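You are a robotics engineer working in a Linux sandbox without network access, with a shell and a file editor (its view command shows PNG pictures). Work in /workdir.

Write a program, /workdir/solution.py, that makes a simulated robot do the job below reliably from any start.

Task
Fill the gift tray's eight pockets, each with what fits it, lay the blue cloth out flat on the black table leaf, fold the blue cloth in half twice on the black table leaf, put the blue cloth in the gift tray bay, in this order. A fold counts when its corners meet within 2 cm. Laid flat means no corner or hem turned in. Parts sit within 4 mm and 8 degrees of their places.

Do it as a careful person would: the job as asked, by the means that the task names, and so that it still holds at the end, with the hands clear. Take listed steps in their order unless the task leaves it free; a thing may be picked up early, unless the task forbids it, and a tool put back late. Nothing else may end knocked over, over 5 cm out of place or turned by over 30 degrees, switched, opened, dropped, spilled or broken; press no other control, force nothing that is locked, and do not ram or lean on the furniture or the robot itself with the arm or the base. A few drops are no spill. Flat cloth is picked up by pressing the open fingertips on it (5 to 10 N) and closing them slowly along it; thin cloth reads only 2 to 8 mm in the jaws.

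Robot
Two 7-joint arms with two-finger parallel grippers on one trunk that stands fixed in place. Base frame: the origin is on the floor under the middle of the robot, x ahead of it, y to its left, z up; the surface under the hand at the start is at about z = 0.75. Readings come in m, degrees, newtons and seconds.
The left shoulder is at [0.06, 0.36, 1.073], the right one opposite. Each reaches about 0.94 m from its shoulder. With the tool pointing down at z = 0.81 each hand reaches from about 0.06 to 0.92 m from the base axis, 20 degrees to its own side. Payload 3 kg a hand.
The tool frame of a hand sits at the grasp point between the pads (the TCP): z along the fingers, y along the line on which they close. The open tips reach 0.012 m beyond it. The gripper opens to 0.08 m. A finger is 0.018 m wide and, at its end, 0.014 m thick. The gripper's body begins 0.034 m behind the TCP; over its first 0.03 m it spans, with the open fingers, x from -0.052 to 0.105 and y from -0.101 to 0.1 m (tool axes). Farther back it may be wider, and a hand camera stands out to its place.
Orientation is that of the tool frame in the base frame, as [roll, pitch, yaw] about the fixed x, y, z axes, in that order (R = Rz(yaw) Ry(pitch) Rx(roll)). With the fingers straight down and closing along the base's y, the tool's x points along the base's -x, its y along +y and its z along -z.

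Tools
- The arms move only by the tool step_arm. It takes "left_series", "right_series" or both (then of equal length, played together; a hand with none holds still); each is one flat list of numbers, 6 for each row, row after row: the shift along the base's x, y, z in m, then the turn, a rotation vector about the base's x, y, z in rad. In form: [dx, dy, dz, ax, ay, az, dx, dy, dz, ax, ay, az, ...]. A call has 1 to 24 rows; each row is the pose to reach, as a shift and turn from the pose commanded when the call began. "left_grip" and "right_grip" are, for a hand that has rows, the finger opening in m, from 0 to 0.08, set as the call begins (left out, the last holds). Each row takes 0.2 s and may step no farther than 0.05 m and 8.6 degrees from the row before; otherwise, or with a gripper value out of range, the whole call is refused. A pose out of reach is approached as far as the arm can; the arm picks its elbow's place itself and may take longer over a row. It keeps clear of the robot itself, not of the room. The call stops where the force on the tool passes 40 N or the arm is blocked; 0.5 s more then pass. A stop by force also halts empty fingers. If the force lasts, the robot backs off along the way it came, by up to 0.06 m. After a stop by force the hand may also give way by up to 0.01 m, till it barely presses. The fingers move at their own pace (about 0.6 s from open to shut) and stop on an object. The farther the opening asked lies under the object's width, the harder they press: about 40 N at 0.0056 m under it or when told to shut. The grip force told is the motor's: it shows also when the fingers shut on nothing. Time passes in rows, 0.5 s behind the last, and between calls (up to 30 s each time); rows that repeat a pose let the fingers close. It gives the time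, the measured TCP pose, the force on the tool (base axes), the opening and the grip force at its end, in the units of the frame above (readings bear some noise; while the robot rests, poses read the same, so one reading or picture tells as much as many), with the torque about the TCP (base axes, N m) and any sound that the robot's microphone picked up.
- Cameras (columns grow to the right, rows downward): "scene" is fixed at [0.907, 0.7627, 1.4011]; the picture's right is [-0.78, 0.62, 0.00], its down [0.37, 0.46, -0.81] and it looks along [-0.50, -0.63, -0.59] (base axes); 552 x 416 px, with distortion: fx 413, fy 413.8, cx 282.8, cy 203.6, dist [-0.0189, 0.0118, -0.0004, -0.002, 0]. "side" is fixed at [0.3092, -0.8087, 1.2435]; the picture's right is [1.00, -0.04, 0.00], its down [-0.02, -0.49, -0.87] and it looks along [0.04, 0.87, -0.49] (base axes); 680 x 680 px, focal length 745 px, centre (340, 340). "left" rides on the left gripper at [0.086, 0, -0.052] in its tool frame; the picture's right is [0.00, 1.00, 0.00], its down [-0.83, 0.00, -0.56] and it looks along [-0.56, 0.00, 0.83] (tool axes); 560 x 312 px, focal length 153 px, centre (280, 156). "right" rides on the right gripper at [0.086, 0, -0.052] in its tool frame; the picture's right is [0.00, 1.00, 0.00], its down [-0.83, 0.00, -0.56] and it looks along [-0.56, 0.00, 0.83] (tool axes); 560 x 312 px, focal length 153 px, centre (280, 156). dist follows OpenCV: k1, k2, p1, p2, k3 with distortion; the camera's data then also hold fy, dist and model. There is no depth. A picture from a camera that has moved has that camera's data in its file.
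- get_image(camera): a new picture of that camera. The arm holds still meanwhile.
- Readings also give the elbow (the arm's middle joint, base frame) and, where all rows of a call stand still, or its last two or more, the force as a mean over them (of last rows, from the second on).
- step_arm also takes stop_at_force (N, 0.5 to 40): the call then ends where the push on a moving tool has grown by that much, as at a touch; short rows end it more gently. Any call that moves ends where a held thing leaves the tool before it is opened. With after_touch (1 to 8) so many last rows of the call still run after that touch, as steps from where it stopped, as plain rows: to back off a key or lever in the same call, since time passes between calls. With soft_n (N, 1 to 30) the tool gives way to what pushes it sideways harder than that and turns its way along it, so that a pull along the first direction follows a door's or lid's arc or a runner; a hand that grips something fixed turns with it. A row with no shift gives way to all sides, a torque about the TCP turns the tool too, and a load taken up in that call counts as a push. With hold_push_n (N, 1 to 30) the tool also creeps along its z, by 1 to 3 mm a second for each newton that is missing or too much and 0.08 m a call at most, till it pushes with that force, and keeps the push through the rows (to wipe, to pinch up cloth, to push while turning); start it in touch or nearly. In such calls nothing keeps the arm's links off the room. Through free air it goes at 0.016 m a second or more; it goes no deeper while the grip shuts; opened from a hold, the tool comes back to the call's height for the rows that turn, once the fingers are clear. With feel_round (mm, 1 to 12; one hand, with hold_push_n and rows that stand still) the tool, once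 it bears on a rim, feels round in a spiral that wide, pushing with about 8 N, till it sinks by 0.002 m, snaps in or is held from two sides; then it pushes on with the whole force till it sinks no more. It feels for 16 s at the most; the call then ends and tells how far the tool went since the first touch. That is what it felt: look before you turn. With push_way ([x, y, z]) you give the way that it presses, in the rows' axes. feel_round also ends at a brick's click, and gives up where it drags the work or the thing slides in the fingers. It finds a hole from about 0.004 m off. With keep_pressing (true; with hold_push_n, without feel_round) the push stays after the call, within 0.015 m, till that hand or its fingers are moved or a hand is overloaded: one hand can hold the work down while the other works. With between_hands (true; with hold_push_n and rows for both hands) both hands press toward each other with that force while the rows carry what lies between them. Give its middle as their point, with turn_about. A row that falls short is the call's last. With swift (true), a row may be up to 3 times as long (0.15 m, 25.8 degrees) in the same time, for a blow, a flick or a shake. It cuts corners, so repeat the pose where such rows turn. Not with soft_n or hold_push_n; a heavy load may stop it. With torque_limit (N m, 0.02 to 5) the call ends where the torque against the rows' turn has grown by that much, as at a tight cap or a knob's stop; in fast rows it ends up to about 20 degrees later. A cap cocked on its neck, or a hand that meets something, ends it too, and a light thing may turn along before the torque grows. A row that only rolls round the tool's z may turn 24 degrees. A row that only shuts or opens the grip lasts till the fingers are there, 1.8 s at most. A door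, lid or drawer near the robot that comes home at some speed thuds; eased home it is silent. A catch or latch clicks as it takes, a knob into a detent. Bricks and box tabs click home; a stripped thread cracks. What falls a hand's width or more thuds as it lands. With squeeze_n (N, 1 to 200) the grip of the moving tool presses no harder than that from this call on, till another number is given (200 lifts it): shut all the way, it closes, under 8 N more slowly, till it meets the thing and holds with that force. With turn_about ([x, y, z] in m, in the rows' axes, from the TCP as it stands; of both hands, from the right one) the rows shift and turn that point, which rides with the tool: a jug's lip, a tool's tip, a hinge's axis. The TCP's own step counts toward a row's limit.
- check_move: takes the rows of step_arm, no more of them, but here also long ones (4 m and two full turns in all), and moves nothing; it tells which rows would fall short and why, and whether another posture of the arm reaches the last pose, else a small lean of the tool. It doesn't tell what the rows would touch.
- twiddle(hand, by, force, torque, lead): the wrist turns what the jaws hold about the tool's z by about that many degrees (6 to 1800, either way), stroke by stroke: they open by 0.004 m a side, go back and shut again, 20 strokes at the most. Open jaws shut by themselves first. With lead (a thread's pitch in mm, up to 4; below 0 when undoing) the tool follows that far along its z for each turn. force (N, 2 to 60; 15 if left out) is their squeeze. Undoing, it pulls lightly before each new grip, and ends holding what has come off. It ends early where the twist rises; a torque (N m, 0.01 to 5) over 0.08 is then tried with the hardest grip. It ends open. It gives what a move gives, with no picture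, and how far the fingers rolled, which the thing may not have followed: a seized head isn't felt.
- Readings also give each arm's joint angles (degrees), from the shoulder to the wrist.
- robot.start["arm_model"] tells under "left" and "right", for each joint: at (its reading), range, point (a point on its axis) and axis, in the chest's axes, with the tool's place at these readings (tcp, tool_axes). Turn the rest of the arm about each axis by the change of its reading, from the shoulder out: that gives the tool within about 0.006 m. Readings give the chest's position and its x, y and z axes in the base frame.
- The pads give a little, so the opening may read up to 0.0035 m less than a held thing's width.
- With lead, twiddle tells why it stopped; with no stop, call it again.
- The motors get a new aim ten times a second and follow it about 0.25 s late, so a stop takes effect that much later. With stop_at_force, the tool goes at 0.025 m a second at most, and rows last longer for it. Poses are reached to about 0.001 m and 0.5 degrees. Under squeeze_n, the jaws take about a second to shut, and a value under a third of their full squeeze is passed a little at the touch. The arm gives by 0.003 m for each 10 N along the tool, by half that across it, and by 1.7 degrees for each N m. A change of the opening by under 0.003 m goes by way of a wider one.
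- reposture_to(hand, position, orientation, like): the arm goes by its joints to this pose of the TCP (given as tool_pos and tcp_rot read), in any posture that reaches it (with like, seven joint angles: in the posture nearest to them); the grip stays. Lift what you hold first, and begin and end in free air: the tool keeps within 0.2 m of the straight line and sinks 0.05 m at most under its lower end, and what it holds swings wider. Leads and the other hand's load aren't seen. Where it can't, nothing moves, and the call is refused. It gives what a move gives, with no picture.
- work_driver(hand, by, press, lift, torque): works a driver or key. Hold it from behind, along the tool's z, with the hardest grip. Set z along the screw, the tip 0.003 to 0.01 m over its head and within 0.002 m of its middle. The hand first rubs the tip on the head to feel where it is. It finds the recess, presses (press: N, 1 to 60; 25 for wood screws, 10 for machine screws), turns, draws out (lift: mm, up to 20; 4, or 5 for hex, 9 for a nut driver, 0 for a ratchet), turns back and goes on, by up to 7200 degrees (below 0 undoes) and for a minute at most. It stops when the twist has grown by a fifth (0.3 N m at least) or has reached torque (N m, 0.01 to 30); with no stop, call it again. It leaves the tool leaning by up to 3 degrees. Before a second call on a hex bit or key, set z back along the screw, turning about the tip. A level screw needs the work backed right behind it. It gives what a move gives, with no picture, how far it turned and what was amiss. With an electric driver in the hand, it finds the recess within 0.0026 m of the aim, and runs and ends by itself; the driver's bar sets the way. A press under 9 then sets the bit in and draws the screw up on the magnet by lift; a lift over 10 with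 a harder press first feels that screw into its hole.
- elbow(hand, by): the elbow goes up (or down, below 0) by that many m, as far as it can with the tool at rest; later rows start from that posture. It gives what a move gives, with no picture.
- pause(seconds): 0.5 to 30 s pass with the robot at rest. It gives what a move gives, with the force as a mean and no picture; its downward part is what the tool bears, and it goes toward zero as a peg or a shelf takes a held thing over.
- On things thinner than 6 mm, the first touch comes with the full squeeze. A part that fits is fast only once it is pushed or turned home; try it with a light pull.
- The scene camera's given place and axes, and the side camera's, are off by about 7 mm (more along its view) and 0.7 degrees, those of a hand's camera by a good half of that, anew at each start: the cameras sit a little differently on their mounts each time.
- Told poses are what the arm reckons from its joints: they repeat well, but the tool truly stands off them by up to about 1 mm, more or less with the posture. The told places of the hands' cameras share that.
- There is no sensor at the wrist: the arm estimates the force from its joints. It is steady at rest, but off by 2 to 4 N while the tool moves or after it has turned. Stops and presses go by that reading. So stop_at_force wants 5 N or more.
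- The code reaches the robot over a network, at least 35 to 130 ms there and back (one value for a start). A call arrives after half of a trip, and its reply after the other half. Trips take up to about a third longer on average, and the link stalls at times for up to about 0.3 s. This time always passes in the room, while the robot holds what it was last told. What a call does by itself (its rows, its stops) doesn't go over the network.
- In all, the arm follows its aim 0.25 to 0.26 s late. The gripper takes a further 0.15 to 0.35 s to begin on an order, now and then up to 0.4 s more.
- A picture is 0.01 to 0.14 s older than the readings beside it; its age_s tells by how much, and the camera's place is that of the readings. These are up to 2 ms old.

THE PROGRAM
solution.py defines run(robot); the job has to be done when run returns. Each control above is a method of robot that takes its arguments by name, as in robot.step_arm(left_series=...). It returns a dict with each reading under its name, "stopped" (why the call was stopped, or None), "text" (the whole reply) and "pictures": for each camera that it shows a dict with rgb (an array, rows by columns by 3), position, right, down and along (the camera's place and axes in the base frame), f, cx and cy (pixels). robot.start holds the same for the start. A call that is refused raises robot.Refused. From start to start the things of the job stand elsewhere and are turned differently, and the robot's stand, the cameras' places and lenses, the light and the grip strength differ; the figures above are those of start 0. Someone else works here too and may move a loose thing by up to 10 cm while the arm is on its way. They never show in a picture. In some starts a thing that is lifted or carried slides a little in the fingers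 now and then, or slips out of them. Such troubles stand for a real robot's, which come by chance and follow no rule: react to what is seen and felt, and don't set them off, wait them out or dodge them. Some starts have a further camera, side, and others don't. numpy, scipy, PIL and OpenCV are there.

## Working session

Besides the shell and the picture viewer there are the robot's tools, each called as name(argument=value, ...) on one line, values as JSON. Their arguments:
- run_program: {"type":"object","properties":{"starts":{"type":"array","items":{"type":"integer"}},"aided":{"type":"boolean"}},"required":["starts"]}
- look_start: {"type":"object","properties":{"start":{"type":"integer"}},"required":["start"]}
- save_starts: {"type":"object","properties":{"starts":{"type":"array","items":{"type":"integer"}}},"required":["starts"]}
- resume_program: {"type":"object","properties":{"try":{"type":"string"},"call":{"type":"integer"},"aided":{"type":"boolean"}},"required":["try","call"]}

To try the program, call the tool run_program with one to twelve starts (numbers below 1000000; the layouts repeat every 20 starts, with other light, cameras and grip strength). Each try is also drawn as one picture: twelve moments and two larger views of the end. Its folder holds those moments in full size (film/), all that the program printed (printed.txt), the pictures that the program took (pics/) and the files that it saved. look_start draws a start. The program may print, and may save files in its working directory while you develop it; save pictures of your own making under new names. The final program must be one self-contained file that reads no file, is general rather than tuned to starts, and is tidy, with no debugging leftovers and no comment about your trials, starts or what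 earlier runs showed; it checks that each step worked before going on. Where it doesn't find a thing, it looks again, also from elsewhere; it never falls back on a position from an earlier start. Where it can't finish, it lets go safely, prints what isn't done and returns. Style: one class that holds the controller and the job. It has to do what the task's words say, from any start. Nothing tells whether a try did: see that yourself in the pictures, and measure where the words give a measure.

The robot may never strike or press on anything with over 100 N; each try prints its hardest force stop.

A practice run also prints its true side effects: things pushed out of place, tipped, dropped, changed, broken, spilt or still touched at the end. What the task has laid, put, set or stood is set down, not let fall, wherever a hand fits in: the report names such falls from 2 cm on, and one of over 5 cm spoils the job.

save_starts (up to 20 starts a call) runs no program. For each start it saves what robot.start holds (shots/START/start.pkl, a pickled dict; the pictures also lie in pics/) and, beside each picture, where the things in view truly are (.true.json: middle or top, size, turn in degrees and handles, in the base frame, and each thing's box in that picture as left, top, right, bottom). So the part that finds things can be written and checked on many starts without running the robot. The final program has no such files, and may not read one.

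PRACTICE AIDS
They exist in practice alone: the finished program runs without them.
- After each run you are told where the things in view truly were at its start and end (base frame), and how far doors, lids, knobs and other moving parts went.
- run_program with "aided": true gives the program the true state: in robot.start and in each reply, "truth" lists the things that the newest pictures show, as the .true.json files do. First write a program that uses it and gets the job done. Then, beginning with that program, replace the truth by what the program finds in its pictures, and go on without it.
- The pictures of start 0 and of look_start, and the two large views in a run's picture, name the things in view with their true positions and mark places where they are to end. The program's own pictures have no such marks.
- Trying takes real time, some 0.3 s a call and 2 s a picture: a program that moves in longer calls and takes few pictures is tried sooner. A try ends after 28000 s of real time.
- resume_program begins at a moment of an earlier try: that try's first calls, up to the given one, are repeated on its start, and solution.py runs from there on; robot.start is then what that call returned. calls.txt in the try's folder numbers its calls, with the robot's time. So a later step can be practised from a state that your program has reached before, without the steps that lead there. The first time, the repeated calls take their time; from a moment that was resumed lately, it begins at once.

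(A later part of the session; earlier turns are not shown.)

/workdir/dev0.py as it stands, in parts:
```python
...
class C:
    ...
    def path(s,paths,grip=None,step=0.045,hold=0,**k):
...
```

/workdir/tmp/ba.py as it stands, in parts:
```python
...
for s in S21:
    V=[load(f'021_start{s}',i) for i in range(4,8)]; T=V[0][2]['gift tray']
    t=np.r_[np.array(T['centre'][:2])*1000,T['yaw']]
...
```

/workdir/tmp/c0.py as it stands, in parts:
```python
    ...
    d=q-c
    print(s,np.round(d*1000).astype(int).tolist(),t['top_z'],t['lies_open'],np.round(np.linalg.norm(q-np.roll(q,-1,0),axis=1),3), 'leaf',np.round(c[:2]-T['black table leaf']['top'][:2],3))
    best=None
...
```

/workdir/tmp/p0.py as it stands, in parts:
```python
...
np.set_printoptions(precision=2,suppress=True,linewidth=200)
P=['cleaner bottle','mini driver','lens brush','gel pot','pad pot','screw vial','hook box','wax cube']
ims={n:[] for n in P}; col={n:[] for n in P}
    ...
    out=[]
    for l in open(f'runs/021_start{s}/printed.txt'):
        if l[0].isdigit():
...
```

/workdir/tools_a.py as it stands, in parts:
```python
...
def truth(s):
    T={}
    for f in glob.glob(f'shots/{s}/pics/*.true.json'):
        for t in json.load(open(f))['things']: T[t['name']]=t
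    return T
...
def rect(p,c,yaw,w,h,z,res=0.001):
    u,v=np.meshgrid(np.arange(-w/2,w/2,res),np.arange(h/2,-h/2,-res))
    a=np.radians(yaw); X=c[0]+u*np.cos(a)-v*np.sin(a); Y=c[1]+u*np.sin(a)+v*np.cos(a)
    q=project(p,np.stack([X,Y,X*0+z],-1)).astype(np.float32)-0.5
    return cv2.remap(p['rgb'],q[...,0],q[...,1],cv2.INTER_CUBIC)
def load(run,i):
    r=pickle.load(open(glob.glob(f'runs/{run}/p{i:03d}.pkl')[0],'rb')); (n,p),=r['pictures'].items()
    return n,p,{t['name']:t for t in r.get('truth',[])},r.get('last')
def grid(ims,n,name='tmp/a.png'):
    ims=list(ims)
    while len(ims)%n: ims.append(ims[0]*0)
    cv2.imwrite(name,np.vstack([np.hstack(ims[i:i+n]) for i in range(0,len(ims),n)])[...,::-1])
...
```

View /workdir/tmp/a.png

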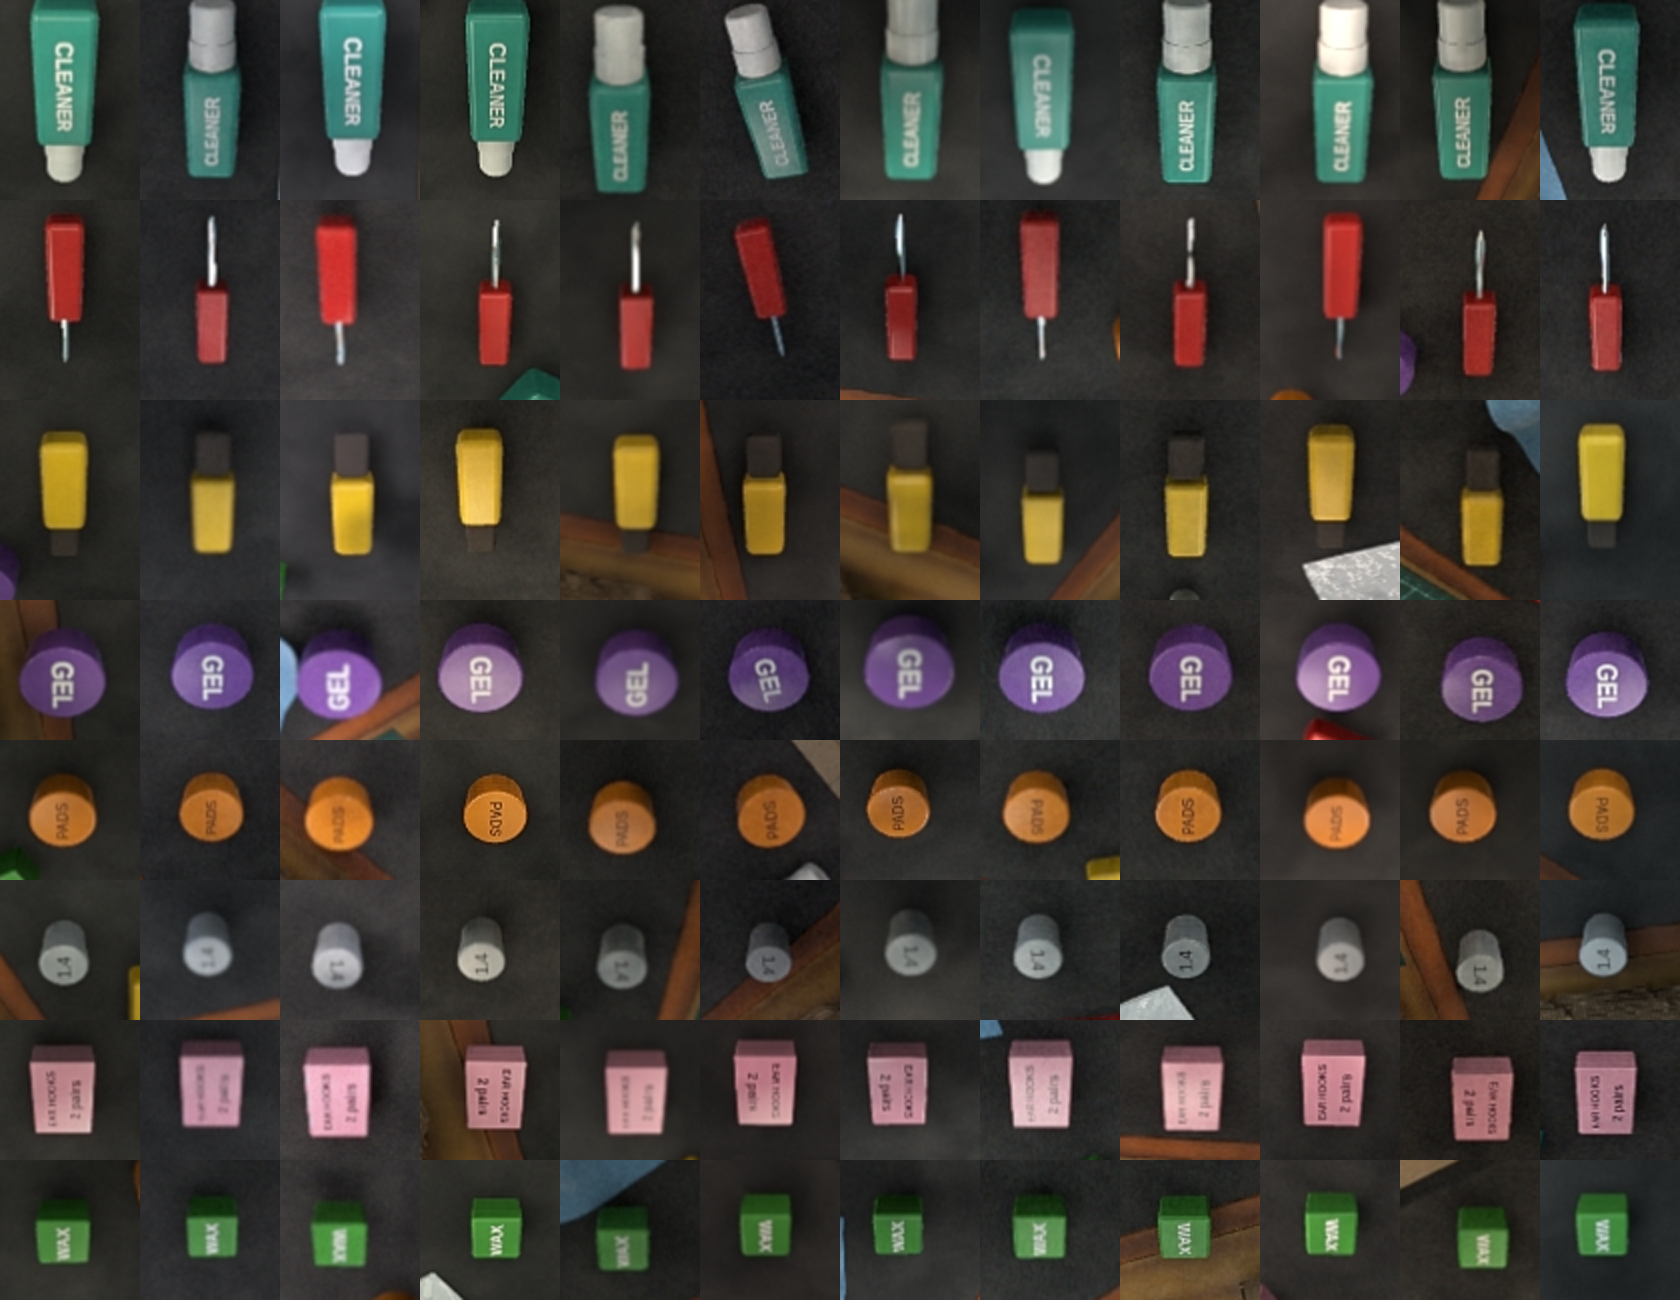

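```bash
cd /workdir && cat > tmp/r0.py <<'EOF'
import sys; sys.path.insert(0,'.')
from tools_a import *
K={'mini driver':(-42,-37),'lens brush':(51,-37),'cleaner bottle':(-36,-75),'gel pot':(62,-79),'hook box':(-64,-116),'wax cube':(-18,-116),'pad pot':(24,-115),'screw vial':(68,-121)}
for s in range(20):
    T=truth(s); t=T['gift tray']; a=np.radians(t['yaw']); R=np.array([[np.cos(a),-np.sin(a)],[np.sin(a),np.cos(a)]]); L=T['black table leaf']['top']
    r=[np.linalg.norm(R@k/1000+t['centre'][:2]-np.array([0.06,-0.36])) for k in map(np.array,K.values())]
    bay=np.linalg.norm(np.array(T['gift tray bay']['top'][:2])-[0.06,-0.36])
    hard=[];near=[]
    for n in K:
        p=np.array(T[n]['centre'][:2]); rr=np.linalg.norm(p-[0.06,-0.36]); rl=np.linalg.norm(p-[0.06,0.36])
        if rr>0.74 and rl<0.31: hard.append((n[:5],round(rr,2),round(rl,3)))
        if p[0]-L[0]>0.125 and 0.03<p[1]-L[1]: near.append((n[:5],round(p[0]-L[0],3),round(p[1]-L[1],2),T[n]['yaw']))
    print(s,t['centre'][:2],t['yaw'],'leaf',L[:2],'r',round(min(r),3),round(max(r),2),'bay',round(bay,2),str(hard).replace('np.float64',''),str(near).replace('np.float64',''))
ims=[]
for s,i in((21,2),(24,3)):
    n,p,T,_=load(f'021_start{s}',i); L=T['black table leaf']['top']
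    for z in (0.75,0.805):
        im=rect(p,[L[0]+0.22,L[1]+(0.3 if i==2 else -0.15)],-90,0.8,0.24,z,0.001)[:240,:800].copy()
        for k in range(0,800,100): cv2.line(im,(k,0),(k,240),(255,0,0))
        for k in range(40,240,50): cv2.line(im,(0,k),(800,k),(255,0,0)); cv2.putText(im,str(340-k),(0,k),0,0.4,(255,255,0))
        ims.append(im)
grid(ims,2)
EOF
python3 tmp/r0.py
```

```text
0 [0.382, -0.228] -7.0 leaf [0.418, 0.1] r 0.246 0.38 bay 0.38 [] [('screw', (0.166), (0.26), 23.0)]
1 [0.601, -0.296] -176.0 leaf [0.618, 0.0] r 0.493 0.62 bay 0.54 [] [('gel p', (0.168), (0.15), 84.0), ('screw', (0.132), (0.05), -114.0)]
2 [0.501, -0.394] -176.0 leaf [0.518, 0.0] r 0.374 0.5 bay 0.45 [] []
3 [0.48, -0.348] 6.0 leaf [0.518, 0.0] r 0.383 0.51 bay 0.42 [] [('gel p', (0.135), (0.07), 140.0), ('pad p', (0.154), (0.17), -132.0)]
4 [0.431, -0.321] 2.0 leaf [0.468, 0.05] r 0.321 0.45 bay 0.38 [] [('hook ', (0.172), (0.21), 76.0)]
5 [0.426, -0.285] 166.0 leaf [0.468, 0.05] r 0.348 0.49 bay 0.35 [] [('lens ', (0.145), (0.2), 14.0), ('screw', (0.139), (0.04), -82.0)]
6 [0.389, -0.338] 3.0 leaf [0.418, 0.05] r 0.288 0.41 bay 0.34 [('clean', (0.8), (0.272))] [('lens ', (0.145), (0.09), -96.0), ('screw', (0.156), (0.24), -46.0)]
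7 [0.396, -0.46] 0.0 leaf [0.418, -0.05] r 0.324 0.46 bay 0.34 [('lens ', (0.82), (0.307))] []
8 [0.495, -0.509] -173.0 leaf [0.518, -0.05] r 0.355 0.49 bay 0.49 [] [('lens ', (0.149), (0.25), -154.0)]
9 [0.436, -0.423] -3.0 leaf [0.468, -0.05] r 0.346 0.48 bay 0.38 [] []
10 [0.44, -0.283] 9.0 leaf [0.468, 0.05] r 0.338 0.47 bay 0.39 [('mini ', (0.82), (0.292))] [('screw', (0.134), (0.08), -86.0)]
11 [0.606, -0.419] -2.0 leaf [0.618, -0.1] r 0.508 0.64 bay 0.55 [] [('pad p', (0.166), (0.27), -86.0)]
12 [0.501, -0.36] 4.0 leaf [0.518, 0.0] r 0.404 0.53 bay 0.44 [] [('hook ', (0.145), (0.25), 111.0), ('screw', (0.156), (0.18), -15.0)]
13 [0.389, -0.384] 1.0 leaf [0.418, 0.0] r 0.294 0.42 bay 0.33 [('pad p', (0.74), (0.257))] [('hook ', (0.125), (0.06), -176.0), ('wax c', (0.167), (0.36), -19.0)]
14 [0.384, -0.36] -4.0 leaf [0.418, 0.0] r 0.276 0.4 bay 0.33 [] []
15 [0.399, -0.26] -2.0 leaf [0.418, 0.05] r 0.271 0.4 bay 0.38 [] [('clean', (0.13), (0.16), -32.0), ('screw', (0.162), (0.38), 131.0)]
16 [0.533, -0.348] 0.0 leaf [0.568, 0.05] r 0.422 0.55 bay 0.48 [] [('hook ', (0.172), (0.29), -81.0)]
17 [0.315, -0.347] -2.0 leaf [0.368, 0.0] r 0.212 0.34 bay 0.27 [] [('screw', (0.136), (0.36), -138.0)]
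18 [0.461, -0.395] -1.0 leaf [0.468, -0.05] r 0.365 0.49 bay 0.4 [] [('clean', (0.136), (0.17), 105.0), ('screw', (0.148), (0.06), 76.0)]
19 [0.58, -0.331] 87.0 leaf [0.568, -0.05] r 0.555 0.65 bay 0.46 [] [('screw', (0.166), (0.13), 171.0)]
```

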